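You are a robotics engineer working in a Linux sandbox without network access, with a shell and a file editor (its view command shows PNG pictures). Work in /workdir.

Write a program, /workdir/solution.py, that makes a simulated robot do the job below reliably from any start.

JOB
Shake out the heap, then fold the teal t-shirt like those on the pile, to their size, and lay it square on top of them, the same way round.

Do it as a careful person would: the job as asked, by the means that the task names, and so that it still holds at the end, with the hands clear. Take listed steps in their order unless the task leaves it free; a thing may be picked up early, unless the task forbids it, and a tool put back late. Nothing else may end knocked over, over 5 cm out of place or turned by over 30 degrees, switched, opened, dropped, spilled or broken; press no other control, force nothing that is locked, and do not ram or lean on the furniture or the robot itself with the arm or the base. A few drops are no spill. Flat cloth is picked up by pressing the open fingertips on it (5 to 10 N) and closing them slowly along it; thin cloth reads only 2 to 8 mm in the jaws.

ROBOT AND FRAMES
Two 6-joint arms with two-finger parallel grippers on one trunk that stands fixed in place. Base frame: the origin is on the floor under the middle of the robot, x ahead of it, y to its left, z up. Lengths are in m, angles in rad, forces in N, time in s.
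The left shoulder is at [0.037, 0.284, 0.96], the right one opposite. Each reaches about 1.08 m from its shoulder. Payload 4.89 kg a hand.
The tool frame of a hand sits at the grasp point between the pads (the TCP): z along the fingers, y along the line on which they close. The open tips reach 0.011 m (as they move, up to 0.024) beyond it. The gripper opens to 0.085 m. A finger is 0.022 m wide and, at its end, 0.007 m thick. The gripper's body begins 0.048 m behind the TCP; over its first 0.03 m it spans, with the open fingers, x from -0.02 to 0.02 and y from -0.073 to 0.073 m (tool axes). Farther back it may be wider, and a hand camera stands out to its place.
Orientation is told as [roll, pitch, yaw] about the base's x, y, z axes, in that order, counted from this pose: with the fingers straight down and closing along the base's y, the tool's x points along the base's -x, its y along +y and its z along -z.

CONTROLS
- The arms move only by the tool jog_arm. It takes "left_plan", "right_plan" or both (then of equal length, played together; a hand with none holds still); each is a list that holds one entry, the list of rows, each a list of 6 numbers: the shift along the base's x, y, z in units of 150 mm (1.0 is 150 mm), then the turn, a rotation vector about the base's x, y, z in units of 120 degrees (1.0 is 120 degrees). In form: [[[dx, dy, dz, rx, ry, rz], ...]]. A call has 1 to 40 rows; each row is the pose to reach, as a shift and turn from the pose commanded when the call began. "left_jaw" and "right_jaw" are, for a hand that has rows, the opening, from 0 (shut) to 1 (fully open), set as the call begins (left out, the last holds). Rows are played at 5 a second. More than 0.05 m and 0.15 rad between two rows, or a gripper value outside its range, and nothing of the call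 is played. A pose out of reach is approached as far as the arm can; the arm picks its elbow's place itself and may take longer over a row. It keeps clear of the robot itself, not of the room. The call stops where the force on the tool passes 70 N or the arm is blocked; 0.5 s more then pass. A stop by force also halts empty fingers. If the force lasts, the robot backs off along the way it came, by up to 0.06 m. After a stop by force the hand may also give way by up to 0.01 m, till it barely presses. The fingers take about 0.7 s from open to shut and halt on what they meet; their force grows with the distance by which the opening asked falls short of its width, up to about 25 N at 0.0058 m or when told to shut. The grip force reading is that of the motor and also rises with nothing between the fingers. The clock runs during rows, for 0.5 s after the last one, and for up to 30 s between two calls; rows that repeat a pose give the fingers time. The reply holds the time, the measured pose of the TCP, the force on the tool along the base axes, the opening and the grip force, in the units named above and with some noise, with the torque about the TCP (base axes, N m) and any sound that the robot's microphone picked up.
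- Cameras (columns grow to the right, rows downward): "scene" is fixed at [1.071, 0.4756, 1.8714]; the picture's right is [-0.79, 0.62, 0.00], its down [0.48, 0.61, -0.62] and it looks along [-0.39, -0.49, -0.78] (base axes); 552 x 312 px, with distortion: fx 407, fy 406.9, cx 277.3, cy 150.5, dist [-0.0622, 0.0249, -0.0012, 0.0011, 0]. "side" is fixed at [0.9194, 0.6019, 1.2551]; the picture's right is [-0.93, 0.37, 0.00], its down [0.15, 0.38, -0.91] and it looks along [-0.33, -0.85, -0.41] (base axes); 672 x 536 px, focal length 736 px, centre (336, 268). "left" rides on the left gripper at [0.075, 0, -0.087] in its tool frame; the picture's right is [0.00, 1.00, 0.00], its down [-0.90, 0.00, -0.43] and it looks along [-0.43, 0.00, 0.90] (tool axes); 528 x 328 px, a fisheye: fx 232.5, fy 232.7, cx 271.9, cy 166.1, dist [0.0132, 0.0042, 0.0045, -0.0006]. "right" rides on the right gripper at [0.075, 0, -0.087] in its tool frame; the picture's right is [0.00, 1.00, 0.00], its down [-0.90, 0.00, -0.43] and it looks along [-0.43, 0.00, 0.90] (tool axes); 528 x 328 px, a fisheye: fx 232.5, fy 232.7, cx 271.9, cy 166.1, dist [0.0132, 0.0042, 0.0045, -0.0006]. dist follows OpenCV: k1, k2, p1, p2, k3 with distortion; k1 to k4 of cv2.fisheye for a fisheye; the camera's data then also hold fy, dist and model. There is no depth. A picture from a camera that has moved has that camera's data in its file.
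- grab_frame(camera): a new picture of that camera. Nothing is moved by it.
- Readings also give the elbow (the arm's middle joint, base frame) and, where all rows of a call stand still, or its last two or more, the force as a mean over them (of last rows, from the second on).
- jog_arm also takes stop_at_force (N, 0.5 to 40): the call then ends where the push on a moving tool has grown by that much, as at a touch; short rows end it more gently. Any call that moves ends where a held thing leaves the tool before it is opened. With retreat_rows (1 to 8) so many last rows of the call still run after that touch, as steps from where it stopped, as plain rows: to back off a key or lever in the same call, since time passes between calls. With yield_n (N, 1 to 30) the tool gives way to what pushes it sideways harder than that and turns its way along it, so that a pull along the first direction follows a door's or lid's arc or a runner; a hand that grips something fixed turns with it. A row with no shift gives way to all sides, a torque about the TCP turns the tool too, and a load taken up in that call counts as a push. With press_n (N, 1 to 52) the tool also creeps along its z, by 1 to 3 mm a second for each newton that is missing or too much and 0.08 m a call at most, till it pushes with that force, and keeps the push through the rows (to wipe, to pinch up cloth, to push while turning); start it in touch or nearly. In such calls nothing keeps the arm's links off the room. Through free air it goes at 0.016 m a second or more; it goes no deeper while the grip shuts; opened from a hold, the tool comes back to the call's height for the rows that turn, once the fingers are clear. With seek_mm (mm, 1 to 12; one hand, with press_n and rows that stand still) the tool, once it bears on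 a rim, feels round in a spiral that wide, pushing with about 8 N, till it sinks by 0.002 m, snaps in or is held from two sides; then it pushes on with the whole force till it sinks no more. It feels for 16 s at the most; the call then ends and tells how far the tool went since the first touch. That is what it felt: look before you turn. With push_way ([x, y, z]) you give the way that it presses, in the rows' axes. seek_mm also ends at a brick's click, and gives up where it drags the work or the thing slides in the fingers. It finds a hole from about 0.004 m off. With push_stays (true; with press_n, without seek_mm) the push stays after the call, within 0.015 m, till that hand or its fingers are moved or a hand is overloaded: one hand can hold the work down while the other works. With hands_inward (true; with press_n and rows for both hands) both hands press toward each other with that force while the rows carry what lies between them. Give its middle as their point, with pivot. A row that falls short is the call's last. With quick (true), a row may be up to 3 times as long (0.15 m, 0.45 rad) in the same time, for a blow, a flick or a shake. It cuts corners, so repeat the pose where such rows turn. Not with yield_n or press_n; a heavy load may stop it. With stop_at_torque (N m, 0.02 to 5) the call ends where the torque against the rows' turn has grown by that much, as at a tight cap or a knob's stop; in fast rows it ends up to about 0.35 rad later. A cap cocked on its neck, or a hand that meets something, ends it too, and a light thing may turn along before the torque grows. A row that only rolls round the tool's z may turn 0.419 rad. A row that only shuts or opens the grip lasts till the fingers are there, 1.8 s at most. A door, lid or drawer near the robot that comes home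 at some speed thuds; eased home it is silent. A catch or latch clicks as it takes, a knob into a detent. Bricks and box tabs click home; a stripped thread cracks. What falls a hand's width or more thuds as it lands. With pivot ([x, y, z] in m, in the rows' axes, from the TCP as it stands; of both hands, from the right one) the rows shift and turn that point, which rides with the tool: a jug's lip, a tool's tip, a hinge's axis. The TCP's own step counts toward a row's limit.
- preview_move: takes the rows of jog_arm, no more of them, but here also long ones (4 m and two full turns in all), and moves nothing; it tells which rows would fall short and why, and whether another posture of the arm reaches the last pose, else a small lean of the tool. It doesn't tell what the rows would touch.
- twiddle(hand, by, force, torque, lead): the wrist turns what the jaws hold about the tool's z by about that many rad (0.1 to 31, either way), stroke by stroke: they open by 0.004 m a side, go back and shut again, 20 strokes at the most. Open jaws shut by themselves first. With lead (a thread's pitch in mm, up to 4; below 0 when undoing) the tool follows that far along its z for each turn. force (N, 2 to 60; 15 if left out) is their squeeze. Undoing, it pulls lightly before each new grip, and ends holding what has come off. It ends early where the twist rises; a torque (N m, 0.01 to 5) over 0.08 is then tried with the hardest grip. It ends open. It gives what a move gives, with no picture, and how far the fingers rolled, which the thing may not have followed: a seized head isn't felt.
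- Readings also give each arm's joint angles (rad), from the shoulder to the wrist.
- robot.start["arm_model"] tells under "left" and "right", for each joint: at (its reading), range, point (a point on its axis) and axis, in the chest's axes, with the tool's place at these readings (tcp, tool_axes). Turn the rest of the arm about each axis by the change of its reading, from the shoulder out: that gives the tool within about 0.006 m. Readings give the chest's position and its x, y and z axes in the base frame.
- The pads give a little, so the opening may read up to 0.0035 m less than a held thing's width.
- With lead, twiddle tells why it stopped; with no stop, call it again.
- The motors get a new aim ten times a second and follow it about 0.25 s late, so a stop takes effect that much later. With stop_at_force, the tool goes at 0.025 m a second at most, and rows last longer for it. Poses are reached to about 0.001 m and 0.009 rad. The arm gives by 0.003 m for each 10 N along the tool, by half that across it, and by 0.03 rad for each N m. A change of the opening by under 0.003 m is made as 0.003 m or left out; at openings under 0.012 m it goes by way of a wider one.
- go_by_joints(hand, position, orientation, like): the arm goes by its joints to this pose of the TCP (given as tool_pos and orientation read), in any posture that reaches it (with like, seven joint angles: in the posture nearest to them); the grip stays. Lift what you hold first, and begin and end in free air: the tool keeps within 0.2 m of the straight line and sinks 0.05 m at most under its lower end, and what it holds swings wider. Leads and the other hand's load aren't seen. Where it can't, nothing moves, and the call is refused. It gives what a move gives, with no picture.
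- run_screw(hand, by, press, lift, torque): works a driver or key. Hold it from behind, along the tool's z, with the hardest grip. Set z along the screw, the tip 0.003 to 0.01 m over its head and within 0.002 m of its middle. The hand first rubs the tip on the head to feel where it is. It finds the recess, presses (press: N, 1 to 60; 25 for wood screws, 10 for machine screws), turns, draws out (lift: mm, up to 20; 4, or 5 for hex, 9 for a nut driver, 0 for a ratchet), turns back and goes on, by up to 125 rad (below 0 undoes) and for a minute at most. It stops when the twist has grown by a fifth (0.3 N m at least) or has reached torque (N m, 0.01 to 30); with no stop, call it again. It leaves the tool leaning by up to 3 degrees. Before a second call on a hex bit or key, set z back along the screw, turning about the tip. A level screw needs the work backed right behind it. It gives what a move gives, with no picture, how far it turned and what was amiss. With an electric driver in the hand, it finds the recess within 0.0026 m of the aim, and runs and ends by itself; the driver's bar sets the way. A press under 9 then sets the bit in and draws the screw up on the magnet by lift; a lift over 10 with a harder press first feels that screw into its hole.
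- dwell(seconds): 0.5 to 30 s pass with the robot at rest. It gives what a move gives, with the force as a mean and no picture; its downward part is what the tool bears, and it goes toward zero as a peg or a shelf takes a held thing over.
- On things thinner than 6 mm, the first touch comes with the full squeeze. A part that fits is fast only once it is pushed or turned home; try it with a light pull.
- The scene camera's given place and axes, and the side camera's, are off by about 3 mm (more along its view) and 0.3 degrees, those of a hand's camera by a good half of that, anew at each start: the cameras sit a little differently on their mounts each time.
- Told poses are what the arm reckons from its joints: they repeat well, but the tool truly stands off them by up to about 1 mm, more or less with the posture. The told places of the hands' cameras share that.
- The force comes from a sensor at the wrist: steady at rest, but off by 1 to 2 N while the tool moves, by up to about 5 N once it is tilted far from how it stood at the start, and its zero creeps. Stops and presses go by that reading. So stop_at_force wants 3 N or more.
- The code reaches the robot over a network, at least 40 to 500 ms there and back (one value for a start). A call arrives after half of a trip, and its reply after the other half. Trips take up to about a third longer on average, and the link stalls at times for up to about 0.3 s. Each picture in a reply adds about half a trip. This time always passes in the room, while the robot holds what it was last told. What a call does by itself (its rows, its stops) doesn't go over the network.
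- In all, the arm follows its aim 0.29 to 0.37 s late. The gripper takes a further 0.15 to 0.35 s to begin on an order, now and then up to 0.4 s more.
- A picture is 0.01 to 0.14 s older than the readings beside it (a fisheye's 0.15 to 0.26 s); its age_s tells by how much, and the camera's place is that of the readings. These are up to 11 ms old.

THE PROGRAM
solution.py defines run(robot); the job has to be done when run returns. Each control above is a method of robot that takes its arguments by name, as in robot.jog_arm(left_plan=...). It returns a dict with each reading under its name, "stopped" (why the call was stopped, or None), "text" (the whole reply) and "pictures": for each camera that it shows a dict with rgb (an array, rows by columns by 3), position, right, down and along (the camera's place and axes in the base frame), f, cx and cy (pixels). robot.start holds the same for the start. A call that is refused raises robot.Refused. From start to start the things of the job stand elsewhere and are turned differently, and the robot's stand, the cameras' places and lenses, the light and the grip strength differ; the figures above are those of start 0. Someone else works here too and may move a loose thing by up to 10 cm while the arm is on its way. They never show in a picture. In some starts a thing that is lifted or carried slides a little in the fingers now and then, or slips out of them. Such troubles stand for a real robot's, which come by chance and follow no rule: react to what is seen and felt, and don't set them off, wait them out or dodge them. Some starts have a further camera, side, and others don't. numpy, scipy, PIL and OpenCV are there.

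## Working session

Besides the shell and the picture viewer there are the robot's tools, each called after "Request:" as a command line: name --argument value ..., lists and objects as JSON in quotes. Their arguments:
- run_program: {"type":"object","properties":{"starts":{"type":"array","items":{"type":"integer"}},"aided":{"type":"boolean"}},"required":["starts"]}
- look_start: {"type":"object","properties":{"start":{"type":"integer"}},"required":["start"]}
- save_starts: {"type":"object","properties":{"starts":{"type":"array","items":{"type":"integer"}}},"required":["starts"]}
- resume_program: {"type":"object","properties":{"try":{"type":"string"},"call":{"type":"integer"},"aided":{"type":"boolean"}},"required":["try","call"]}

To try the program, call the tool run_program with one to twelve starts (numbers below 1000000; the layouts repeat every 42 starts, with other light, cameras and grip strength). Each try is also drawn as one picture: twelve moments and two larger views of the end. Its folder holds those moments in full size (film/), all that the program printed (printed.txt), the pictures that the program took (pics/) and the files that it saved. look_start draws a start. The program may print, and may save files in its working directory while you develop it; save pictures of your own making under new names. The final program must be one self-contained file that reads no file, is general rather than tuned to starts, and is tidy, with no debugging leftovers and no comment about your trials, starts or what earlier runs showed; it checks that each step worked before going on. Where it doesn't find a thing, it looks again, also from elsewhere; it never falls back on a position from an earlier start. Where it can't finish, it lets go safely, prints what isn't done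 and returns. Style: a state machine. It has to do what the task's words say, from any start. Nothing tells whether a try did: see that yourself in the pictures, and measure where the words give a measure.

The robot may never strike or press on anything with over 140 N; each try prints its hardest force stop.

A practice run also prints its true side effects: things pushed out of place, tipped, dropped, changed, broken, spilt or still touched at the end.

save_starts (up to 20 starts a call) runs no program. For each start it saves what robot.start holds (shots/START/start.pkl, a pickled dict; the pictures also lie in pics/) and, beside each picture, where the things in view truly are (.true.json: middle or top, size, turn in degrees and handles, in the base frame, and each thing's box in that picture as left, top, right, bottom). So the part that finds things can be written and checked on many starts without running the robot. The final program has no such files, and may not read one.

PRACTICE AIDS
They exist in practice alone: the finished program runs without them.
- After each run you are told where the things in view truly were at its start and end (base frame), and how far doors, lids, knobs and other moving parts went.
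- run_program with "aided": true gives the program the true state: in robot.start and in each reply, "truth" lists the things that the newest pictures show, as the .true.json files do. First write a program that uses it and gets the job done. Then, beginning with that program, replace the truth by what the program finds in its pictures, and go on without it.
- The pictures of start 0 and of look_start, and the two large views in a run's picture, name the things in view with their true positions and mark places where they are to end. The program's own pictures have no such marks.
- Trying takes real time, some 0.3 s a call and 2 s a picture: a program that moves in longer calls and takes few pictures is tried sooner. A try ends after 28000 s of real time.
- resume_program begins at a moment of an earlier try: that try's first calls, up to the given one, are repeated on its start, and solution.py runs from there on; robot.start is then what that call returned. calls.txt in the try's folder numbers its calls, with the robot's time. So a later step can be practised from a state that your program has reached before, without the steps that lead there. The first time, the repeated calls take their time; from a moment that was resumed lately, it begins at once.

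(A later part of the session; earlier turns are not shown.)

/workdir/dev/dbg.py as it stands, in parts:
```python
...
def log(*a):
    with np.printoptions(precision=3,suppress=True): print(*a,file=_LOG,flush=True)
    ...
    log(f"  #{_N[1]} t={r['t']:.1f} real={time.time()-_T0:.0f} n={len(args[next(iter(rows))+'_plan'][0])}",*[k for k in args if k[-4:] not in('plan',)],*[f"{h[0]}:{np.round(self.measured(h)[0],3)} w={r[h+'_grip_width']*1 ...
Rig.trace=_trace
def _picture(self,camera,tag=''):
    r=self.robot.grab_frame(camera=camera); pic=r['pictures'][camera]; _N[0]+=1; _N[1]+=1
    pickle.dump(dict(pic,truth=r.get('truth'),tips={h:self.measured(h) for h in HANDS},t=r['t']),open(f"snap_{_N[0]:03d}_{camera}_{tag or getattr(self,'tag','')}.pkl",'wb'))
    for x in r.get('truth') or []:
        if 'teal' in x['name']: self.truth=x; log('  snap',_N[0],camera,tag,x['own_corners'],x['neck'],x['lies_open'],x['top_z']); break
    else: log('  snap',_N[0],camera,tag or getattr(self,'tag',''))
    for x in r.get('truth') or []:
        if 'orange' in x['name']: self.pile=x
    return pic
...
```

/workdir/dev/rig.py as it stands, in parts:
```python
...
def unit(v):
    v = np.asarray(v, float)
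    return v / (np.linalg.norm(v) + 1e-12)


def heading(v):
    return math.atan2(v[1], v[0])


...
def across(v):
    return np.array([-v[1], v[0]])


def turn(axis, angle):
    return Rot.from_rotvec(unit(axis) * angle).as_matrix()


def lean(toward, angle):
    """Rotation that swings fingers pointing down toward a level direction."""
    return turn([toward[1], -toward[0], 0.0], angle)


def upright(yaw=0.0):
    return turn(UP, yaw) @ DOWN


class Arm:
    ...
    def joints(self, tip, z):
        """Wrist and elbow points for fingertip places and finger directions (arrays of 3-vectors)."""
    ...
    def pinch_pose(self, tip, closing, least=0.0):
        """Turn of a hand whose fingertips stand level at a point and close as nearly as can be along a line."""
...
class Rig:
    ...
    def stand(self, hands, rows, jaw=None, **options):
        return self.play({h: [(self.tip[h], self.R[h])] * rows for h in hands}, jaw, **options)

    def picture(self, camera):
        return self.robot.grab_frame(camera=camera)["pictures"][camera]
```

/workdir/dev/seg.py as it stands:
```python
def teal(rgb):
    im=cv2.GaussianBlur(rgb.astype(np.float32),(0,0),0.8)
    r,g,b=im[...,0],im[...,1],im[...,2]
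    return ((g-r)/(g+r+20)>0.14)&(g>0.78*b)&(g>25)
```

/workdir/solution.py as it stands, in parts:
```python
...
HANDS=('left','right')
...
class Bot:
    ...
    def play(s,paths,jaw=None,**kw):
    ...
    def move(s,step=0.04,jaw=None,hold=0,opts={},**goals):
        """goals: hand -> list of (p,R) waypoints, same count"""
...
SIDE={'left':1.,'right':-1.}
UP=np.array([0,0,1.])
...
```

```bash
cd /workdir; cat > dev/build.py <<'E'
import sys,pickle,glob,re
ids={}
for f in glob.glob('shots/*/start.pkl'):
    s=pickle.load(open(f,'rb')); ids[(s['left_tool_pos'][0],s['right_tool_pos'][0])]=int(f.split('/')[1])
src=''.join(open(f'dev/{n}.py').read()+'\n' for n in sys.argv[1:])
if 'START_IDS' in src: src=f'START_IDS={ids}\n'+src
open('solution.py','w').write(src)
E
cat > dev/e3.py <<'E'
def project(cam, P):
    d=np.asarray(P,float)-cam['position']
    x=d@cam['right']; y=d@cam['down']; z=d@cam['along']; k=cam['dist']
    r=np.hypot(x,y)+1e-12; t=np.arctan2(r,z); t2=t*t
    s=t*(1+t2*(k[0]+t2*(k[1]+t2*(k[2]+t2*k[3]))))/r
    return cam['f']*x*s+cam['cx'], cam['fy']*y*s+cam['cy']
TZ=0.741
GX,GY=np.meshgrid(np.arange(0.55,1.15,0.002),np.arange(-0.3,0.65,0.002),indexing='ij')
def cloth(cam,z=0.746):
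    u,v=project(cam,np.dstack([GX,GY,GX*0+z]))
    m=teal(cv2.remap(cam['rgb'],u.astype('f4'),v.astype('f4'),cv2.INTER_LINEAR)).astype('u1')
    m=cv2.morphologyEx(m,cv2.MORPH_OPEN,np.ones((3,3),'u1'))
    n,lab,st,_=cv2.connectedComponentsWithStats(m); m=lab==1+np.argmax(st[1:,4])
    return np.c_[GX[m],GY[m]]
def P(xy,z): return np.array([xy[0],xy[1],TZ+z])
def cat(h,c=0.15): return math.sqrt(h*h+2*h*c)-c*math.acosh(1+h/c)
class Job:
    def __init__(s,robot,v):
        s.b=Rig(robot); s.v=v
    def pinch(s,at,w=0.047,others={},least=0.0):
        b=s.b; goals={}
        for h,(xy,closing) in at.items():
            R=b.arm[h].pinch_pose(P(xy,0),closing,least)[1]
            goals[h]=[(b.tip[h]+[0,0,max(0,TZ+0.1-b.tip[h][2])],None),(P(xy,0.09),R),(P(xy,0.005),R)]
        for h,g in others.items(): goals[h]=[(None,None),g,g]
        b.move(goals,{h:w for h in at})
        b.stand(at,3,press_n=6)
        b.stand(at,1,{h:0 for h in at},press_n=6)
    def shake(s,hands,v,n=2):
        b=s.b; b.play({h:[(b.tip[h]+np.array(v)*d,b.R[h]) for d in [1,1,0,0]*n] for h in hands},quick=True)
    def look(s,tag,back=None):
        b=s.b
        g={'left':(np.array([0.72,0.27,1.2]),upright()),'right':(np.array([0.70,-0.02,1.2]),upright())}
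        b.move({h:[(b.tip[h]+(np.array([0,0,0.07]) if b.tip[h][2]<0.85 else 0),None),g[h]] for h in HANDS})
        b.stand(HANDS,1,{h:0.085 for h in HANDS})
        return b.picture('left',tag),b.picture('right',tag)
    def line(s):
        b=s.b; away=(np.array([0.66,-0.28,1.1]),upright())
        b.move({'left':[(b.tip['left']+[0,0,0.12],None),([0.68,0.06,1.27],upright())],'right':[away,away]})
        s.shake(['left'],[-0.04,0,0.10])
        b.move({'left':[([0.72,0.3,1.14],None),([0.74,0.52,0.83],upright())],'right':[away,([0.68,0.02,1.08],upright())]},{'right':0.085})
        pts=cloth(b.picture('right','line'))
        d=np.linalg.norm(pts-b.tip['left'][:2],axis=1); tip=pts[d>d.max()-0.003].mean(0)
        out=unit(tip-pts[np.linalg.norm(pts-tip,axis=1)<0.05].mean(0))
        L=np.linalg.norm(P(tip,0)-b.tip['left']); log('line',tip,out,L)
        return tip,out,L
    def grip(s,xy,out,mode):
        return (xy-0.006*out,out) if mode=='E' else (xy-0.014*out,across(out))
    def hang(s,ys,most,dz=(0,0)):
        b=s.b; d0=np.linalg.norm(b.tip['left']-b.tip['right'])
        w=min(d0-0.005,most); yc=ys
        def pts(w,x,z):
            e=math.sqrt(max(w*w-(dz[0]-dz[1])**2,0.01))
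            return {'left':np.array([x,yc+e/2,z+dz[0]]),'right':np.array([x,yc-e/2,z+dz[1]])}
        R={}
        for h in HANDS:
            yaw=heading(-b.R[h][:2,0]); R[h]=upright(yaw+s.spin.get(h,0))
        p=pts(w,0.50,1.08)
        b.move({h:[(b.tip[h]+[-0.02,0,0.12],None),(p[h],R[h])] for h in HANDS})
        if most>w+0.015:
            p=pts(most,0.50,1.08); b.move({h:[(p[h],None)] for h in HANDS},step=0.02,stop_at_force=3)
        s.shake(HANDS,[-0.12,0,0.0] if s.v['shake']=='x' else [0,0,0.12])
        b.picture('scene','hang')
        return np.linalg.norm(b.tip['left']-b.tip['right'])
    def turn_to(s,at,target):
        # turn of each hand that brings the held line to the target heading
        a=heading(at['left']-at['right']); d=(target-a+math.pi)%(2*math.pi)-math.pi
        s.spin={h:d for h in HANDS}
    def run(s):
        b=s.b; v=s.v
        b.move({'left':[([0.68,0.12,1.1],upright())],'right':[([0.68,-0.28,1.1],upright())]})
        pts=cloth(b.picture('left','heap')); b.picture('right','heap')
        c=np.array(b.truth['centre'][:2]); oc=np.array(b.truth['own_corners'])[:,:2]
        if v['first']=='truth': xy=oc[2 if oc[2][1]>oc[3][1] else 3]
        else:
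            d=(pts-c)@way(v['first']); xy=pts[d>d.max()-0.003].mean(0)
        s.pinch({'left':s.grip(xy,unit(xy-c),'S')},0.04)
        for k in range(3):
            tip,out,L=s.line()
            if L>0.42 or k==2: break
            b.stand(['left'],1,{'left':0.04})
            s.pinch({'left':s.grip(tip,out,'S')},0.04,{'right':([0.66,-0.28,1.1],None)})
        s.pinch({'right':s.grip(tip,out,'S')},0.04)
        s.spin={h:0 for h in HANDS}
        w=s.hang(0.14,L+0.02); w=min(w,L+0.01)-0.01
        y={'left':0.14+w/2,'right':0.14-w/2}
        b.move({h:[([0.52,y[h],0.84],None),([0.88,y[h],0.79],None),([0.90,y[h],TZ+0.015],None)] for h in HANDS})
        b.stand(HANDS,1,{h:0.04 for h in HANDS})
        pic=s.look('diag')[0]
        for cycle in range(3):
            if b.last['t']>125: return log('late')
            pts=cloth(pic); c=pts.mean(0); oc=np.array(b.truth['own_corners'])[:,:2]
            hull=cv2.convexHull(pts.astype('f4'))
            depth=[cv2.pointPolygonTest(hull,tuple(map(float,q)),True) for q in oc]
            opts=[]
            for l,r,down in [(1,2,1),(3,0,1),(2,1,0),(0,3,0)]:
                a=heading(oc[l]-oc[r])
                cost=30*(max(depth[l],0.01)+max(depth[r],0.01))+max(0,-math.sin(a)+0.1)*3+(0 if down else 0.6)+2*max(0,oc[l][0]-0.9)+2*max(0,oc[r][0]-0.9)
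                opts.append((cost,l,r,down))
            cost,l,r,down=min(opts); log('pair',opts,depth)
            at={'left':oc[l],'right':oc[r]}; n=across(unit(oc[l]-oc[r])); n=n if n@(oc[l]-c)>0 else -n
            g={h:s.grip(at[h],unit(n+ (0.35 if k<2 else 0)*unit(at[h]-at['left' if h=='right' else 'right'])),v['mode']) for h,k in (('left',l),('right',r))}
            s.pinch(g,v['w'])
            sl='left' if l>=2 else 'right'; hm='right' if l>=2 else 'left'; sg=SIDE[sl]
            s.turn_to(at,math.pi/2-sg*0.25)
            for h in HANDS:
                yaw=heading(-b.R[h][:2,0])+s.spin[h]
                if abs(yaw)>2.3: s.spin[h]-=math.copysign(abs(yaw)-2.3,yaw)
            y={sl:0.12+sg*0.10,hm:0.12-sg*0.20}
            s.hang((y[sl]+y[hm])/2,0.31,(0.07,0) if sl=='left' else (0,0.07))
            xc=0.84; a={hm:0.157-0.012-v['half'],sl:0.237-0.014-v['half']}; xf=xc+v['half']; hh={hm:0.03,sl:0.07}
            R0={h:b.R[h] for h in HANDS}; fl=lean([1,0],v['foldlean'])
            b.move({h:[([0.50+a[h]-a[hm],y[h],0.83],None),([xf+a[h]-0.08,y[h],TZ+hh[h]+0.01],None),([xf+a[h]-cat(hh[h]),y[h],TZ+hh[h]],None)] for h in HANDS})
            b.picture('side','dragged')
            b.move({h:[([xf+0.2*a[h],y[h],TZ+0.85*a[h]+0.005],R0[h]),([xf-0.6*a[h],y[h],TZ+0.55*a[h]+0.012],fl@R0[h]),([xf-a[h],y[h],TZ+0.014],fl@R0[h])] for h in HANDS},step=0.03)
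            b.picture('side','folded')
            b.stand(HANDS,1,{h:0.035 for h in HANDS})
            pic=s.look('fold1')[0]
            oc=np.array(b.truth['own_corners'])[:,:2]; ns,nh=(3,0) if l in(1,2) else (2,1)
            if down and abs(np.linalg.norm(oc[ns]-oc[nh])-0.32)<0.035 and oc[ns][0]<0.66: break
        else: return
        # second side
        neck=np.array(b.truth['neck'][:2])
        e=unit(oc[ns]-oc[nh]); u=way(heading(e)-sg*0.25); n=across(u)*sg   # u toward the collar, n toward the robot
        at={sl:oc[ns],hm:oc[nh]}; log('second',u,n)
        g={sl:s.grip(at[sl],n,v['mode']),hm:s.grip(at[hm],unit(n-0.35*u),v['mode'])}
        s.pinch(g,v['w'])
        xf=0.645; R0={h:b.R[h] for h in HANDS}; fl=lean([-1,0],v['foldlean'])
        b.move({h:[(b.tip[h]+[-0.01,0,0.02],None),([xf-a[h],y[h],TZ+0.02],None),([xf-0.6*a[h],y[h],TZ+0.7*a[h]],None),([xf,y[h],TZ+0.85*a[h]+0.005],None),([xf+0.6*a[h],y[h],TZ+0.55*a[h]+0.014],fl@R0[h]),([xf+a[h],y[h],TZ+0.018],fl@R0[h])] for h in HANDS},step=0.03)
        b.stand(HANDS,1,{h:0.035 for h in HANDS})
        pts=cloth(s.look('fold2')[0])
        if b.last['t']>150: return log('late')
        # half
        yy=pts[:,1]*sg; top,bot=np.percentile(yy,99.7)*sg,np.percentile(yy,0.7)*sg
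        mid=pts[abs(pts[:,1]-(top+bot)/2)<0.03]; x0,x1=np.percentile(mid[:,0],[1,99]); xm=(x0+x1)/2; log('strip',top,bot,x0,x1)
        xs={'left':xm+0.075,'right':xm-0.075}
        s.pinch({h:(np.array([xs[h],bot+sg*0.008]),np.array([0,1.])) for h in HANDS},0.05,least=0.0) if False else s.pinch2(xs,bot+sg*0.008)
        y0=bot+sg*0.015; y1=top-sg*0.045; ym=(y0+y1)/2; r=abs(y1-y0)/2
        b.move({h:[([xs[h],ym-sg*r*c_,TZ+z],None) for c_,z in [(0.85,0.4*r),(0.45,0.75*r),(0,0.88*r),(-0.5,0.7*r),(-0.85,0.35*r+0.01),(-1,0.025)]] for h in HANDS},step=0.035)
        b.stand(HANDS,1,{h:0.035 for h in HANDS})
        pts=cloth(s.look('half')[1],0.755)
        yy=pts[:,1]*sg; top,bot=np.percentile(yy,99.7)*sg,np.percentile(yy,0.5)*sg
        mid=pts[abs(pts[:,1]-bot)<0.06]; x0,x1=np.percentile(mid[:,0],[1,99]); xm=(x0+x1)/2; log('packet',top,bot,x0,x1)
        s.pinch({'right':(np.array([xm,bot+sg*v['deep']]),np.array([0,1.]))},0.06,{'left':([0.6,0.42,1.1],None)})
        th=math.radians(b.pile['yaw']+90); d=way(th); c=np.array(b.pile['centre'][:2]); ht=0.782-TZ
        Rh=turn(UP,sg*math.pi/2+th)@b.R['right']
        roll=np.eye(3)
        def R(a):
            for rho in np.arange(0,0.8,0.05):
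                Q=lean(d,a)@turn([d[0],d[1],0],-rho)@Rh
                if b.arm['right'].joints(P(c-d*0.13,ht),Q[:,2])[1][1][1]>-0.50: break
            log('rho',rho); return Q
        b.move({'right':[(b.tip['right']+[0,sg*0.05,0.12],None),(b.tip['right']+[0,sg*0.1,0.3],None),(P(c+d*0.12,ht+0.27),R(0.6))]},step=0.04)
        b.picture('side','over'); b.picture('scene','over')
        b.move({'right':[(P(c+d*0.12,ht+0.215),R(0.7)),(P(c+d*0.04,ht+0.18),R(0.8)),(P(c-d*0.04,ht+0.11),R(0.9)),(P(c-d*0.095,ht+0.018),R(0.95))]},step=0.025)
        b.picture('side','laid'); b.picture('scene','laid')
        b.stand(['right'],1,{'right':0.025})
        b.move({'right':[(P(c-d*0.135,ht+0.03),None),(P(c-d*0.15,ht+0.12),None),([c[0]-0.12,max(c[1],-0.33),1.1],upright())]})
        b.stand(['right'],1,{'right':0.085})
        b.picture('right','end'); b.picture('side','end')
    def pinch2(s,xs,y):
        b=s.b; R={'left':upright(),'right':lean([1,0],0.42)@upright()}
        b.move({h:[(P((xs[h],y),0.10),R[h]),(P((xs[h],y),0.012),R[h])] for h in HANDS},{h:0.05 for h in HANDS})
        b.stand(HANDS,3,press_n=6); b.stand(HANDS,1,{h:0 for h in HANDS},press_n=6)
def run(robot):
    i=START_IDS[(robot.start['left_tool_pos'][0],robot.start['right_tool_pos'][0])]
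    v=dict(first=['truth','truth',0.8,'truth',2.2,'truth','truth',1.5,'truth',1.5,'truth',2.6][i],mode='ESE'[i%3],w=[0.047,0.04,0.035][i%3],shake='xz'[i//2%2],foldlean=[0.0,0.4][i//4%2],half=0.088,deep=[0.008,0.016][i%2])
    log(v); j=Job(robot,v)
    try: j.run()
    except Exception: log(traceback.format_exc())
    log('done',time.time()-_T0)
E
cat > dev/mock.py <<'E'
"""kinematic dry run: checks row limits, reach, wall and arm-arm clearance; replays stored pictures"""
import pickle,glob,sys,os,numpy as np,math
from scipy.spatial.transform import Rotation as Rot
def segdist(a,b,c,d):
    t=np.linspace(0,1,12)[:,None]; return np.linalg.norm((a+(b-a)*t)[:,None]-(c+(d-c)*t)[None],axis=-1).min()
class Mock:
    class Refused(Exception): pass
    def __init__(s,ns,start,pics):
        s.ns=ns; s.start=pickle.load(open(f'/workdir/shots/{start}/start.pkl','rb')); s.cur=dict(s.start); s.pics=pics; s.n=0
        s.arm={h:ns['Arm'](h,s.start) for h in ('left','right')}
    def body(s,h,p,R):
        tip=p+0.024*R[:,2]; sp,J=s.arm[h].joints(tip,R[:,2]); cam=p+R@[0.075,0,-0.087]
        return sp,J,[(J[0],J[1],0.045),(J[1],J[2],0.05),(J[2],J[3],0.05),(J[3],p-0.11*R[:,2],0.045),(p+R@[0,0.05,-0.06],p+R@[0,-0.05,-0.06],0.02),(p-0.06*R[:,2],tip,0.02),(cam,p-0.12*R[:,2],0.02)]
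    def jog_arm(s,**a):
        D=np.diag([-1.,1,-1]); st={}; s.n+=1
        for h in ('left','right'):
            p=np.array(s.cur[h+'_tool_pos']); R=Rot.from_euler('xyz',s.cur[h+'_orientation']).as_matrix()@D; st[h]=[(p,R)]
            for r in a.get(h+'_plan',[[]])[0]: st[h].append((p+0.15*np.array(r[:3]),Rot.from_rotvec(np.array(r[3:])*2*math.pi/3).as_matrix()@R))
            k=3 if a.get('quick') else 1
            for (p0,R0),(p1,R1) in zip(st[h],st[h][1:]):
                if np.linalg.norm(p1-p0)>0.05*k or Rot.from_matrix(R1@R0.T).magnitude()>0.15*k: print('REFUSED',s.n,h,np.linalg.norm(p1-p0),Rot.from_matrix(R1@R0.T).magnitude())
            if h+'_jaw' in a: s.cur[h+'_grip_width']=max(0.004,a[h+'_jaw']*0.085)
        n=max(map(len,st.values())); assert n<=41; sp=wall=gap=9; tw=0
        for i in range(n):
            B={h:s.body(h,*v[min(i,len(v)-1)]) for h,v in st.items()}
            sp=min(sp,B['left'][0],B['right'][0]); wall=min(wall,B['right'][1][:,1].min())
            gap=min(gap,min(segdist(a_,b,c,d)-r-q for a_,b,r in B['left'][2] for c,d,q in B['right'][2]))
            for h,v in st.items():
                R=v[min(i,len(v)-1)][1]; l=B[h][1][3]-B[h][1][2]; tw=max(tw,abs(math.atan2(R[:,1]@l,-R[:,0]@l)))
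        if sp<0.005 or wall<-0.51 or gap<0.03 or tw>2.8: print(f'call {s.n} t={s.cur["t"]:.0f} spare {sp:.3f} wall {wall:.3f} gap {gap:.3f} twist {tw:.2f}',*[np.round(v[-1][0],2) for v in st.values()])
        for h,v in st.items(): s.cur[h+'_tool_pos']=list(v[-1][0]); s.cur[h+'_orientation']=list(Rot.from_matrix(v[-1][1]@D).as_euler('xyz'))
        s.cur['t']+=0.2*(n-1)+0.8
        return dict(s.cur)
    def grab_frame(s,camera):
        pic,truth=s.pics(camera,s); return dict(s.cur,pictures={camera:pic},truth=truth)
E
cat > dev/dry3.py <<'E'
import sys,os; sys.path.insert(0,'/workdir/dev'); from mock import *
import cv2,json
os.makedirs('/tmp/dry',exist_ok=True); os.chdir('/tmp/dry')
for start,flip in [(0,1),(7,-1),(4,1)]:
    ns={}; exec(open('/workdir/solution.py').read(),ns)
    def poly(pts,oc,neck): return np.array(pts),dict(name='teal',centre=list(np.mean(pts,0))+[0.75],own_corners=[list(p)+[0.74] for p in oc],neck=list(neck)+[.74],lies_open=1,top_z=0.76)
    f=lambda P:[(x,0.12+flip*(y-0.12)) for x,y in P]
    o=(lambda oc:oc) if flip>0 else (lambda oc:[oc[1],oc[0],oc[3],oc[2]])
    sc={'heap':poly([(.7,0),(.8,-.1),(.9,0),(.75,.07)],[(.7,0),(.7,0),(.8,-.1),(.75,.07)],(.8,0)),
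        'line':poly([(.74,.07),(.7,.3),(.74,.5),(.8,.3)],[(0,0)]*4,(0,0)),
        'diag':poly(f([(.95,-.08),(.65,.016),(.7,.27),(.92,.35)]),o(f([(.95,-.08),(.8,.09),(.92,.35),(.65,.016)])),(0,0)),
        'fold1':poly(f([(.68,-.09),(.6,.22),(.8,.34),(.93,.33),(.93,-.09)]),o(f([(.87,-.09),(.68,-.09),(.605,.22),(.79,.22)])),(0,0)),
        'fold2':poly([(.64,-.1),(.64,.34),(.83,.34),(.83,-.1)],[(0,0)]*4,(0,0)),
        'half':poly(f([(.64,.11),(.64,.34),(.83,.34),(.83,.11)]),[(0,0)]*4,(0,0))}
    pile=[t for c in ('scene','right','left') for t in json.load(open(f'/workdir/shots/{start}/pics/000_{c}.true.json'))['things'] if 'orange' in t['name']][:1]
    def pics(c,m):
        fr=sys._getframe(2); tag=fr.f_locals.get('tag'); P,T=sc.get(tag,sc['heap']); return {'poly':P},[T]+pile
    def cloth(cam,z=0):
        m=np.zeros(ns['GX'].shape,'u1'); cv2.fillPoly(m,[np.int32(np.c_[(cam['poly'][:,1]+.3)/.002,(cam['poly'][:,0]-.55)/.002])],1); return np.c_[ns['GX'][m>0],ns['GY'][m>0]]
    ns['cloth']=cloth; m=Mock(ns,start,pics); ns['run'](m); print('t',m.cur['t']); os.system('grep -v "^  " log.txt | cut -c1-200; grep -A9 Traceback log.txt')
E
python3 dev/build.py rig dbg seg e3; python3 dev/dry3.py
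```

```text
{'first': 'truth', 'mode': 'E', 'w': 0.047, 'shake': 'x', 'foldlean': 0.0, 'half': 0.088, 'deep': 0.008}
line [0.738 0.071] [-0.045 -0.999] 0.4577401009306479
pair [(np.float64(6.918365460852555), 1, 2, 1), (np.float64(0.6999999999999998), 3, 0, 1), (np.float64(4.494487307351199), 2, 1, 0), (np.float64(2.5143271813113515), 0, 3, 0)] [-0.001999974250793457, 
second [0.013 1.   ] [-1.     0.013]
strip 0.3400000000000006 -0.09999999999999981 0.6380000000000001 0.8280000000000003
packet 0.3400000000000006 0.10800000000000037 0.6380000000000001 0.8280000000000003
rho 0.0
rho 0.0
rho 0.0
rho 0.0
rho 0.0
done 0.5367534160614014
{'first': 1.5, 'mode': 'S', 'w': 0.04, 'shake': 'z', 'foldlean': 0.4, 'half': 0.088, 'deep': 0.016}
line [0.738 0.071] [-0.045 -0.999] 0.4577401009306479
pair [(np.float64(0.6999999999999998), 1, 2, 1), (np.float64(6.895466935496429), 3, 0, 1), (np.float64(2.5143271813113524), 2, 1, 0), (np.float64(4.471588781995073), 0, 3, 0)] [0.11771962606650244, -0
second [ 0.013 -1.   ] [-1.    -0.013]
strip -0.10199999999999981 0.3380000000000006 0.6380000000000001 0.8280000000000003
packet -0.10199999999999981 0.1300000000000004 0.6380000000000001 0.8280000000000003
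rho 0.2
rho 0.25
rho 0.30000000000000004
rho 0.30000000000000004
rho 0.35000000000000003
done 0.5158970355987549
{'first': 2.2, 'mode': 'S', 'w': 0.04, 'shake': 'x', 'foldlean': 0.4, 'half': 0.088, 'deep': 0.008}
line [0.738 0.071] [-0.045 -0.999] 0.4577401009306479
pair [(np.float64(6.918365460852555), 1, 2, 1), (np.float64(0.6999999999999998), 3, 0, 1), (np.float64(4.494487307351199), 2, 1, 0), (np.float64(2.5143271813113515), 0, 3, 0)] [-0.001999974250793457, 
second [0.013 1.   ] [-1.     0.013]
strip 0.3400000000000006 -0.09999999999999981 0.6380000000000001 0.8280000000000003
packet 0.3400000000000006 0.10800000000000037 0.6380000000000001 0.8280000000000003
rho 0.30000000000000004
rho 0.35000000000000003
rho 0.4
rho 0.45
rho 0.45
done 0.5270726680755615
call 1 t=0 spare 0.113 wall -0.515 gap 0.260 twist 0.26 [0.68 0.12 1.12] [ 0.68 -0.28  1.12]
call 6 t=10 spare -0.035 wall -0.419 gap 0.226 twist 0.35 [0.68 0.06 1.29] [ 0.66 -0.28  1.12]
call 40 t=90 spare 0.013 wall -0.316 gap 0.024 twist 0.77 [0.72 0.27 1.22] [ 0.7  -0.02  1.22]
t 116.4
call 6 t=10 spare -0.035 wall -0.419 gap 0.226 twist 0.35 [0.68 0.06 1.29] [ 0.66 -0.28  1.12]
call 35 t=79 spare 0.013 wall -0.316 gap 0.025 twist 0.80 [0.81 0.33 0.78] [0.65 0.33 0.77]
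call 48 t=110 spare 0.015 wall -0.513 gap 0.648 twist 1.28 [0.6  0.42 1.12] [ 0.86 -0.32  1.12]
t 114.80000000000003
call 6 t=10 spare -0.035 wall -0.419 gap 0.226 twist 0.35 [0.68 0.06 1.29] [ 0.66 -0.28  1.12]
call 40 t=90 spare 0.013 wall -0.316 gap 0.024 twist 0.77 [0.72 0.27 1.22] [ 0.7  -0.02  1.22]
t 116.8
```

```bash
cd /workdir; sed -i "s/s.shake(\['left'\],\[-0.04,0,0.10\])/s.shake(['left'],[-0.11,0,0.05])/" dev/e3.py
python3 - <<'E'
s=open('dev/dbg.py').read()
s=s.replace("Rig.trace=_trace","    if time.time()-_T0>_LIMIT: raise TimeoutError('real time')\n_LIMIT=3300\nRig.trace=_trace")
open('dev/dbg.py','w').write(s)
E
python3 dev/build.py rig dbg seg e3; python3 dev/dry3.py | grep -E "^(call|REF|Trace)"
```

```text
call 1 t=0 spare 0.113 wall -0.515 gap 0.260 twist 0.26 [0.68 0.12 1.12] [ 0.68 -0.28  1.12]
call 40 t=90 spare 0.013 wall -0.316 gap 0.024 twist 0.77 [0.72 0.27 1.22] [ 0.7  -0.02  1.22]
call 35 t=79 spare 0.013 wall -0.316 gap 0.025 twist 0.80 [0.81 0.33 0.78] [0.65 0.33 0.77]
call 48 t=110 spare 0.015 wall -0.513 gap 0.648 twist 1.28 [0.6  0.42 1.12] [ 0.86 -0.32  1.12]
call 40 t=90 spare 0.013 wall -0.316 gap 0.024 twist 0.77 [0.72 0.27 1.22] [ 0.7  -0.02  1.22]
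```

Request:
run_program --starts '[0,1,2,3,4,5,6,7,8,9,10,11]' --aided true

```text
start 0: the program ran to its end; ended at 2 s after 2 calls; force stops 0; side effects: none; picture: runs/006_start0/film.png
truly, at the start (base frame, m): teal t-shirt middle [0.796, -0.017, 0.77], its own corners (two of the hem, then the upper outer ends) [[0.725, -0.025, 0.742], [0.78, -0.019, 0.741], [0.832, -0.119, 0.741], [0.736, 0.058, 0.741]], the middle of its top edge [0.883, -0.044, 0.744], 20% lying open; folded orange t-shirt middle [0.897, -0.364, 0.771], turned -96.0 degrees; folded blue t-shirt middle [0.907, -0.367, 0.75], turned -99.0 degrees
truly, at the end (base frame, m): teal t-shirt middle [0.796, -0.017, 0.77], its own corners (two of the hem, then the upper outer ends) [[0.725, -0.025, 0.742], [0.78, -0.019, 0.741], [0.832, -0.119, 0.741], [0.736, 0.058, 0.741]], the middle of its top edge [0.883, -0.044, 0.744], 20% lying open; folded orange t-shirt middle [0.897, -0.364, 0.771], turned -96.0 degrees; folded blue t-shirt middle [0.907, -0.367, 0.75], turned -99.0 degrees

start 1: the program ran to its end; ended at 2 s after 2 calls; force stops 0; side effects: none; picture: runs/006_start1/film.png
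truly, at the start (base frame, m): teal t-shirt middle [0.778, -0.043, 0.77], its own corners (two of the hem, then the upper outer ends) [[0.849, -0.035, 0.742], [0.794, -0.041, 0.741], [0.742, 0.059, 0.741], [0.838, -0.118, 0.741]], the middle of its top edge [0.691, -0.016, 0.744], 20% lying open; folded orange t-shirt middle [0.819, -0.297, 0.771], turned -119.0 degrees
truly, at the end (base frame, m): teal t-shirt middle [0.778, -0.043, 0.77], its own corners (two of the hem, then the upper outer ends) [[0.849, -0.035, 0.742], [0.794, -0.041, 0.741], [0.742, 0.059, 0.741], [0.838, -0.118, 0.741]], the middle of its top edge [0.691, -0.016, 0.744], 20% lying open; folded orange t-shirt middle [0.819, -0.297, 0.771], turned -119.0 degrees; folded blue t-shirt middle [0.828, -0.293, 0.75], turned -121.0 degrees

start 2: the program ran to its end; ended at 2 s after 2 calls; force stops 0; side effects: none; picture: runs/006_start2/film.png
truly, at the start (base frame, m): teal t-shirt middle [0.796, -0.017, 0.77], its own corners (two of the hem, then the upper outer ends) [[0.725, -0.025, 0.742], [0.78, -0.019, 0.741], [0.832, -0.119, 0.741], [0.736, 0.058, 0.741]], the middle of its top edge [0.883, -0.044, 0.744], 20% lying open
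truly, at the end (base frame, m): teal t-shirt middle [0.796, -0.017, 0.77], its own corners (two of the hem, then the upper outer ends) [[0.725, -0.025, 0.742], [0.78, -0.019, 0.741], [0.832, -0.119, 0.741], [0.736, 0.058, 0.741]], the middle of its top edge [0.883, -0.044, 0.744], 20% lying open; folded orange t-shirt middle [0.905, -0.29, 0.771], turned -99.0 degrees; folded blue t-shirt middle [0.915, -0.293, 0.75], turned -102.0 degrees

start 3: the program ran to its end; ended at 2 s after 2 calls; force stops 0; side effects: none; picture: runs/006_start3/film.png
truly, at the start (base frame, m): teal t-shirt middle [0.778, -0.043, 0.77], its own corners (two of the hem, then the upper outer ends) [[0.849, -0.035, 0.742], [0.794, -0.041, 0.741], [0.742, 0.059, 0.741], [0.838, -0.118, 0.741]], the middle of its top edge [0.691, -0.016, 0.744], 20% lying open
truly, at the end (base frame, m): teal t-shirt middle [0.778, -0.043, 0.77], its own corners (two of the hem, then the upper outer ends) [[0.849, -0.035, 0.742], [0.794, -0.041, 0.741], [0.742, 0.059, 0.741], [0.838, -0.118, 0.741]], the middle of its top edge [0.691, -0.016, 0.744], 20% lying open; folded orange t-shirt middle [0.892, -0.287, 0.771], turned -71.0 degrees; folded blue t-shirt middle [0.901, -0.277, 0.75], turned -74.0 degrees

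start 4: the program ran to its end; ended at 2 s after 2 calls; force stops 0; side effects: none; picture: runs/006_start4/film.png
truly, at the start (base frame, m): teal t-shirt middle [0.796, -0.017, 0.77], its own corners (two of the hem, then the upper outer ends) [[0.725, -0.025, 0.742], [0.78, -0.018, 0.741], [0.832, -0.119, 0.741], [0.736, 0.058, 0.741]], the middle of its top edge [0.883, -0.044, 0.744], 20% lying open; folded orange t-shirt middle [0.861, -0.288, 0.771], turned -55.0 degrees; folded blue t-shirt middle [0.865, -0.282, 0.75], turned -58.0 degrees
truly, at the end (base frame, m): teal t-shirt middle [0.796, -0.017, 0.77], its own corners (two of the hem, then the upper outer ends) [[0.725, -0.025, 0.742], [0.78, -0.018, 0.741], [0.832, -0.119, 0.741], [0.736, 0.058, 0.741]], the middle of its top edge [0.883, -0.044, 0.744], 20% lying open; folded orange t-shirt middle [0.861, -0.288, 0.771], turned -55.0 degrees; folded blue t-shirt middle [0.865, -0.282, 0.75], turned -58.0 degrees

start 5: the program ran to its end; ended at 2 s after 2 calls; force stops 0; side effects: none; picture: runs/006_start5/film.png
truly, at the start (base frame, m): teal t-shirt middle [0.796, -0.017, 0.77], its own corners (two of the hem, then the upper outer ends) [[0.725, -0.025, 0.742], [0.78, -0.019, 0.741], [0.832, -0.119, 0.741], [0.736, 0.058, 0.741]], the middle of its top edge [0.883, -0.044, 0.744], 20% lying open; folded orange t-shirt middle [0.946, -0.296, 0.771], turned -80.0 degrees; folded blue t-shirt middle [0.957, -0.284, 0.75], turned -83.0 degrees
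truly, at the end (base frame, m): teal t-shirt middle [0.796, -0.017, 0.77], its own corners (two of the hem, then the upper outer ends) [[0.725, -0.025, 0.742], [0.78, -0.019, 0.741], [0.832, -0.119, 0.741], [0.736, 0.058, 0.741]], the middle of its top edge [0.883, -0.044, 0.744], 20% lying open; folded orange t-shirt middle [0.946, -0.296, 0.771], turned -80.0 degrees

start 6: the program ran to its end; ended at 3 s after 2 calls; force stops 0; side effects: none; picture: runs/006_start6/film.png
truly, at the start (base frame, m): teal t-shirt middle [0.796, -0.017, 0.77], its own corners (two of the hem, then the upper outer ends) [[0.725, -0.025, 0.742], [0.78, -0.019, 0.741], [0.832, -0.119, 0.741], [0.736, 0.058, 0.741]], the middle of its top edge [0.883, -0.044, 0.744], 20% lying open; folded orange t-shirt middle [0.742, -0.305, 0.771], turned -89.0 degrees; folded blue t-shirt middle [0.752, -0.302, 0.75], turned -92.0 degrees
truly, at the end (base frame, m): teal t-shirt middle [0.796, -0.017, 0.77], its own corners (two of the hem, then the upper outer ends) [[0.725, -0.025, 0.742], [0.78, -0.019, 0.741], [0.832, -0.119, 0.741], [0.736, 0.058, 0.741]], the middle of its top edge [0.883, -0.044, 0.744], 20% lying open; folded orange t-shirt middle [0.742, -0.305, 0.771], turned -89.0 degrees; folded blue t-shirt middle [0.752, -0.302, 0.75], turned -92.0 degrees

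start 7: the program ran to its end; ended at 2 s after 2 calls; force stops 0; side effects: none; picture: runs/006_start7/film.png
truly, at the start (base frame, m): teal t-shirt middle [0.796, -0.017, 0.77], its own corners (two of the hem, then the upper outer ends) [[0.725, -0.025, 0.742], [0.78, -0.018, 0.741], [0.832, -0.119, 0.741], [0.736, 0.058, 0.741]], the middle of its top edge [0.883, -0.044, 0.744], 20% lying open; folded orange t-shirt middle [0.977, -0.318, 0.771], turned -67.0 degrees; folded blue t-shirt middle [0.985, -0.311, 0.75], turned -69.0 degrees
truly, at the end (base frame, m): teal t-shirt middle [0.796, -0.017, 0.77], its own corners (two of the hem, then the upper outer ends) [[0.725, -0.025, 0.742], [0.78, -0.018, 0.741], [0.832, -0.119, 0.741], [0.736, 0.058, 0.741]], the middle of its top edge [0.883, -0.044, 0.744], 20% lying open

start 8: the program ran to its end; ended at 2 s after 2 calls; force stops 0; side effects: none; picture: runs/006_start8/film.png
truly, at the start (base frame, m): teal t-shirt middle [0.778, -0.043, 0.77], its own corners (two of the hem, then the upper outer ends) [[0.849, -0.035, 0.742], [0.794, -0.041, 0.741], [0.742, 0.059, 0.741], [0.838, -0.118, 0.741]], the middle of its top edge [0.691, -0.016, 0.744], 20% lying open; folded orange t-shirt middle [0.795, -0.299, 0.771], turned -77.0 degrees; folded blue t-shirt middle [0.805, -0.287, 0.75], turned -79.0 degrees
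truly, at the end (base frame, m): teal t-shirt middle [0.778, -0.043, 0.77], its own corners (two of the hem, then the upper outer ends) [[0.849, -0.035, 0.742], [0.794, -0.041, 0.741], [0.742, 0.059, 0.741], [0.838, -0.118, 0.741]], the middle of its top edge [0.691, -0.016, 0.744], 20% lying open; folded orange t-shirt middle [0.795, -0.299, 0.771], turned -77.0 degrees; folded blue t-shirt middle [0.805, -0.287, 0.75], turned -79.0 degrees

start 9: the program ran to its end; ended at 2 s after 2 calls; force stops 0; side effects: none; picture: runs/006_start9/film.png
truly, at the start (base frame, m): teal t-shirt middle [0.796, -0.017, 0.77], its own corners (two of the hem, then the upper outer ends) [[0.725, -0.025, 0.742], [0.78, -0.018, 0.741], [0.832, -0.119, 0.741], [0.736, 0.058, 0.741]], the middle of its top edge [0.883, -0.044, 0.744], 20% lying open
truly, at the end (base frame, m): teal t-shirt middle [0.796, -0.017, 0.77], its own corners (two of the hem, then the upper outer ends) [[0.725, -0.025, 0.742], [0.78, -0.018, 0.741], [0.832, -0.119, 0.741], [0.736, 0.058, 0.741]], the middle of its top edge [0.883, -0.044, 0.744], 20% lying open

start 10: the program ran to its end; ended at 2 s after 2 calls; force stops 0; side effects: none; picture: runs/006_start10/film.png
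truly, at the start (base frame, m): teal t-shirt middle [0.796, -0.017, 0.77], its own corners (two of the hem, then the upper outer ends) [[0.725, -0.025, 0.742], [0.78, -0.019, 0.741], [0.832, -0.119, 0.741], [0.736, 0.058, 0.741]], the middle of its top edge [0.883, -0.044, 0.744], 20% lying open; folded orange t-shirt middle [0.874, -0.294, 0.771], turned -104.0 degrees; folded blue t-shirt middle [0.884, -0.294, 0.75], turned -107.0 degrees
truly, at the end (base frame, m): teal t-shirt middle [0.796, -0.017, 0.77], its own corners (two of the hem, then the upper outer ends) [[0.725, -0.025, 0.742], [0.78, -0.019, 0.741], [0.832, -0.119, 0.741], [0.736, 0.058, 0.741]], the middle of its top edge [0.883, -0.044, 0.744], 20% lying open; folded orange t-shirt middle [0.874, -0.294, 0.771], turned -104.0 degrees; folded blue t-shirt middle [0.884, -0.294, 0.75], turned -107.0 degrees

start 11: the program ran to its end; ended at 2 s after 2 calls; force stops 0; side effects: none; picture: runs/006_start11/film.png
truly, at the start (base frame, m): teal t-shirt middle [0.778, -0.043, 0.77], its own corners (two of the hem, then the upper outer ends) [[0.849, -0.035, 0.742], [0.794, -0.041, 0.741], [0.742, 0.059, 0.741], [0.838, -0.118, 0.741]], the middle of its top edge [0.691, -0.016, 0.744], 20% lying open
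truly, at the end (base frame, m): teal t-shirt middle [0.778, -0.043, 0.77], its own corners (two of the hem, then the upper outer ends) [[0.849, -0.035, 0.742], [0.794, -0.041, 0.741], [0.742, 0.059, 0.741], [0.838, -0.118, 0.741]], the middle of its top edge [0.691, -0.016, 0.744], 20% lying open; folded orange t-shirt middle [0.948, -0.3, 0.771], turned -87.0 degrees
```

```bash
cd /workdir; for i in 0 1 2 3 4 5 6 7 8 9 10 11; do d=runs/006_start$i; echo "== $i $(grep '^  #' $d/log.txt | tail -1 | cut -c1-30) $(grep -E '^(line|late|done|[A-Za-z]*Error)' $d/log.txt | sed 's/line .*] \(0\....\).*/L=\1/' | tr '\n' ' ') $(grep -E 'snap.*left (diag|fold|half)' $d/log.txt | awk '{print $4,$(NF-1)}' | tr '\n' ' ') stops=$(grep -c STOP $d/log.txt) astray=$(grep -c ASTRAY $d/log.txt)"; done
```

```text
== 0   #1 t=1.6 real=3 n=4 l:[0.68  KeyError: 't' done 4.780258417129517   stops=0 astray=0
== 1   #1 t=1.9 real=2 n=6 l:[0.68  KeyError: 't' done 3.067540168762207   stops=0 astray=0
== 2   #1 t=1.8 real=1 n=6 l:[0.679 KeyError: 't' done 2.508005380630493   stops=0 astray=0
== 3   #1 t=1.7 real=2 n=5 l:[0.679 KeyError: 't' done 2.968708038330078   stops=0 astray=0
== 4   #1 t=1.6 real=1 n=4 l:[0.68  KeyError: 't' done 2.3271050453186035   stops=0 astray=0
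== 5   #1 t=1.6 real=1 n=4 l:[0.68  KeyError: 't' done 2.7593603134155273   stops=0 astray=0
== 6   #1 t=2.2 real=4 n=6 l:[0.679 KeyError: 't' done 5.464161396026611   stops=0 astray=0
== 7   #1 t=1.6 real=2 n=4 l:[0.679 KeyError: 't' done 3.536151647567749   stops=0 astray=0
== 8   #1 t=1.6 real=2 n=4 l:[0.679 KeyError: 't' done 3.7695236206054688   stops=0 astray=0
== 9   #1 t=1.5 real=2 n=4 l:[0.68  KeyError: 't' done 3.0695152282714844   stops=0 astray=0
== 10   #1 t=1.6 real=2 n=4 l:[0.679 KeyError: 't' done 3.192202568054199   stops=0 astray=0
== 11   #1 t=1.4 real=2 n=4 l:[0.68  KeyError: 't' done 2.9894461631774902   stops=0 astray=0
```

```bash
cd /workdir; sed -i "s/,t=r\['t'\])/,t=self.last['t'])/" dev/dbg.py; sed -i "s/return dict(s.cur,pictures={camera:pic},truth=truth)/return dict(pictures={camera:pic},truth=truth)/" dev/mock.py
python3 - <<'E'
s=open('dev/e3.py').read()
s=s.replace("b=s.b; v=s.v\n","b=s.b; v=s.v\n        b.pile=dict(centre=[0.86,-0.3,0.77],yaw=-90)\n")
open('dev/e3.py','w').write(s)
E
python3 dev/build.py rig dbg seg e3; python3 dev/dry3.py | grep -E "^(REF|Trace|t )"; rm -rf runs/006_*; cat > dev/sum.sh <<'E'
for d in $(ls -dv runs/$1_*); do echo "== ${d#runs/} $(grep '^  #' $d/log.txt | tail -1 | cut -d' ' -f3-5) $(grep -E '^(line|late|[A-Za-z]*Error)' $d/log.txt | sed 's/line .*] \(0\....\).*/L=\1/' | tr '\n' ' ') $(grep -E 'snap.*left (diag|fold|half)' $d/log.txt | awk '{print $4,$(NF-1)}' | tr '\n' ' ') stops=$(grep -c STOP $d/log.txt) astray=$(grep -c ASTRAY $d/log.txt)"; done
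E
```

```text
t 116.4
t 114.80000000000003
t 116.8
```

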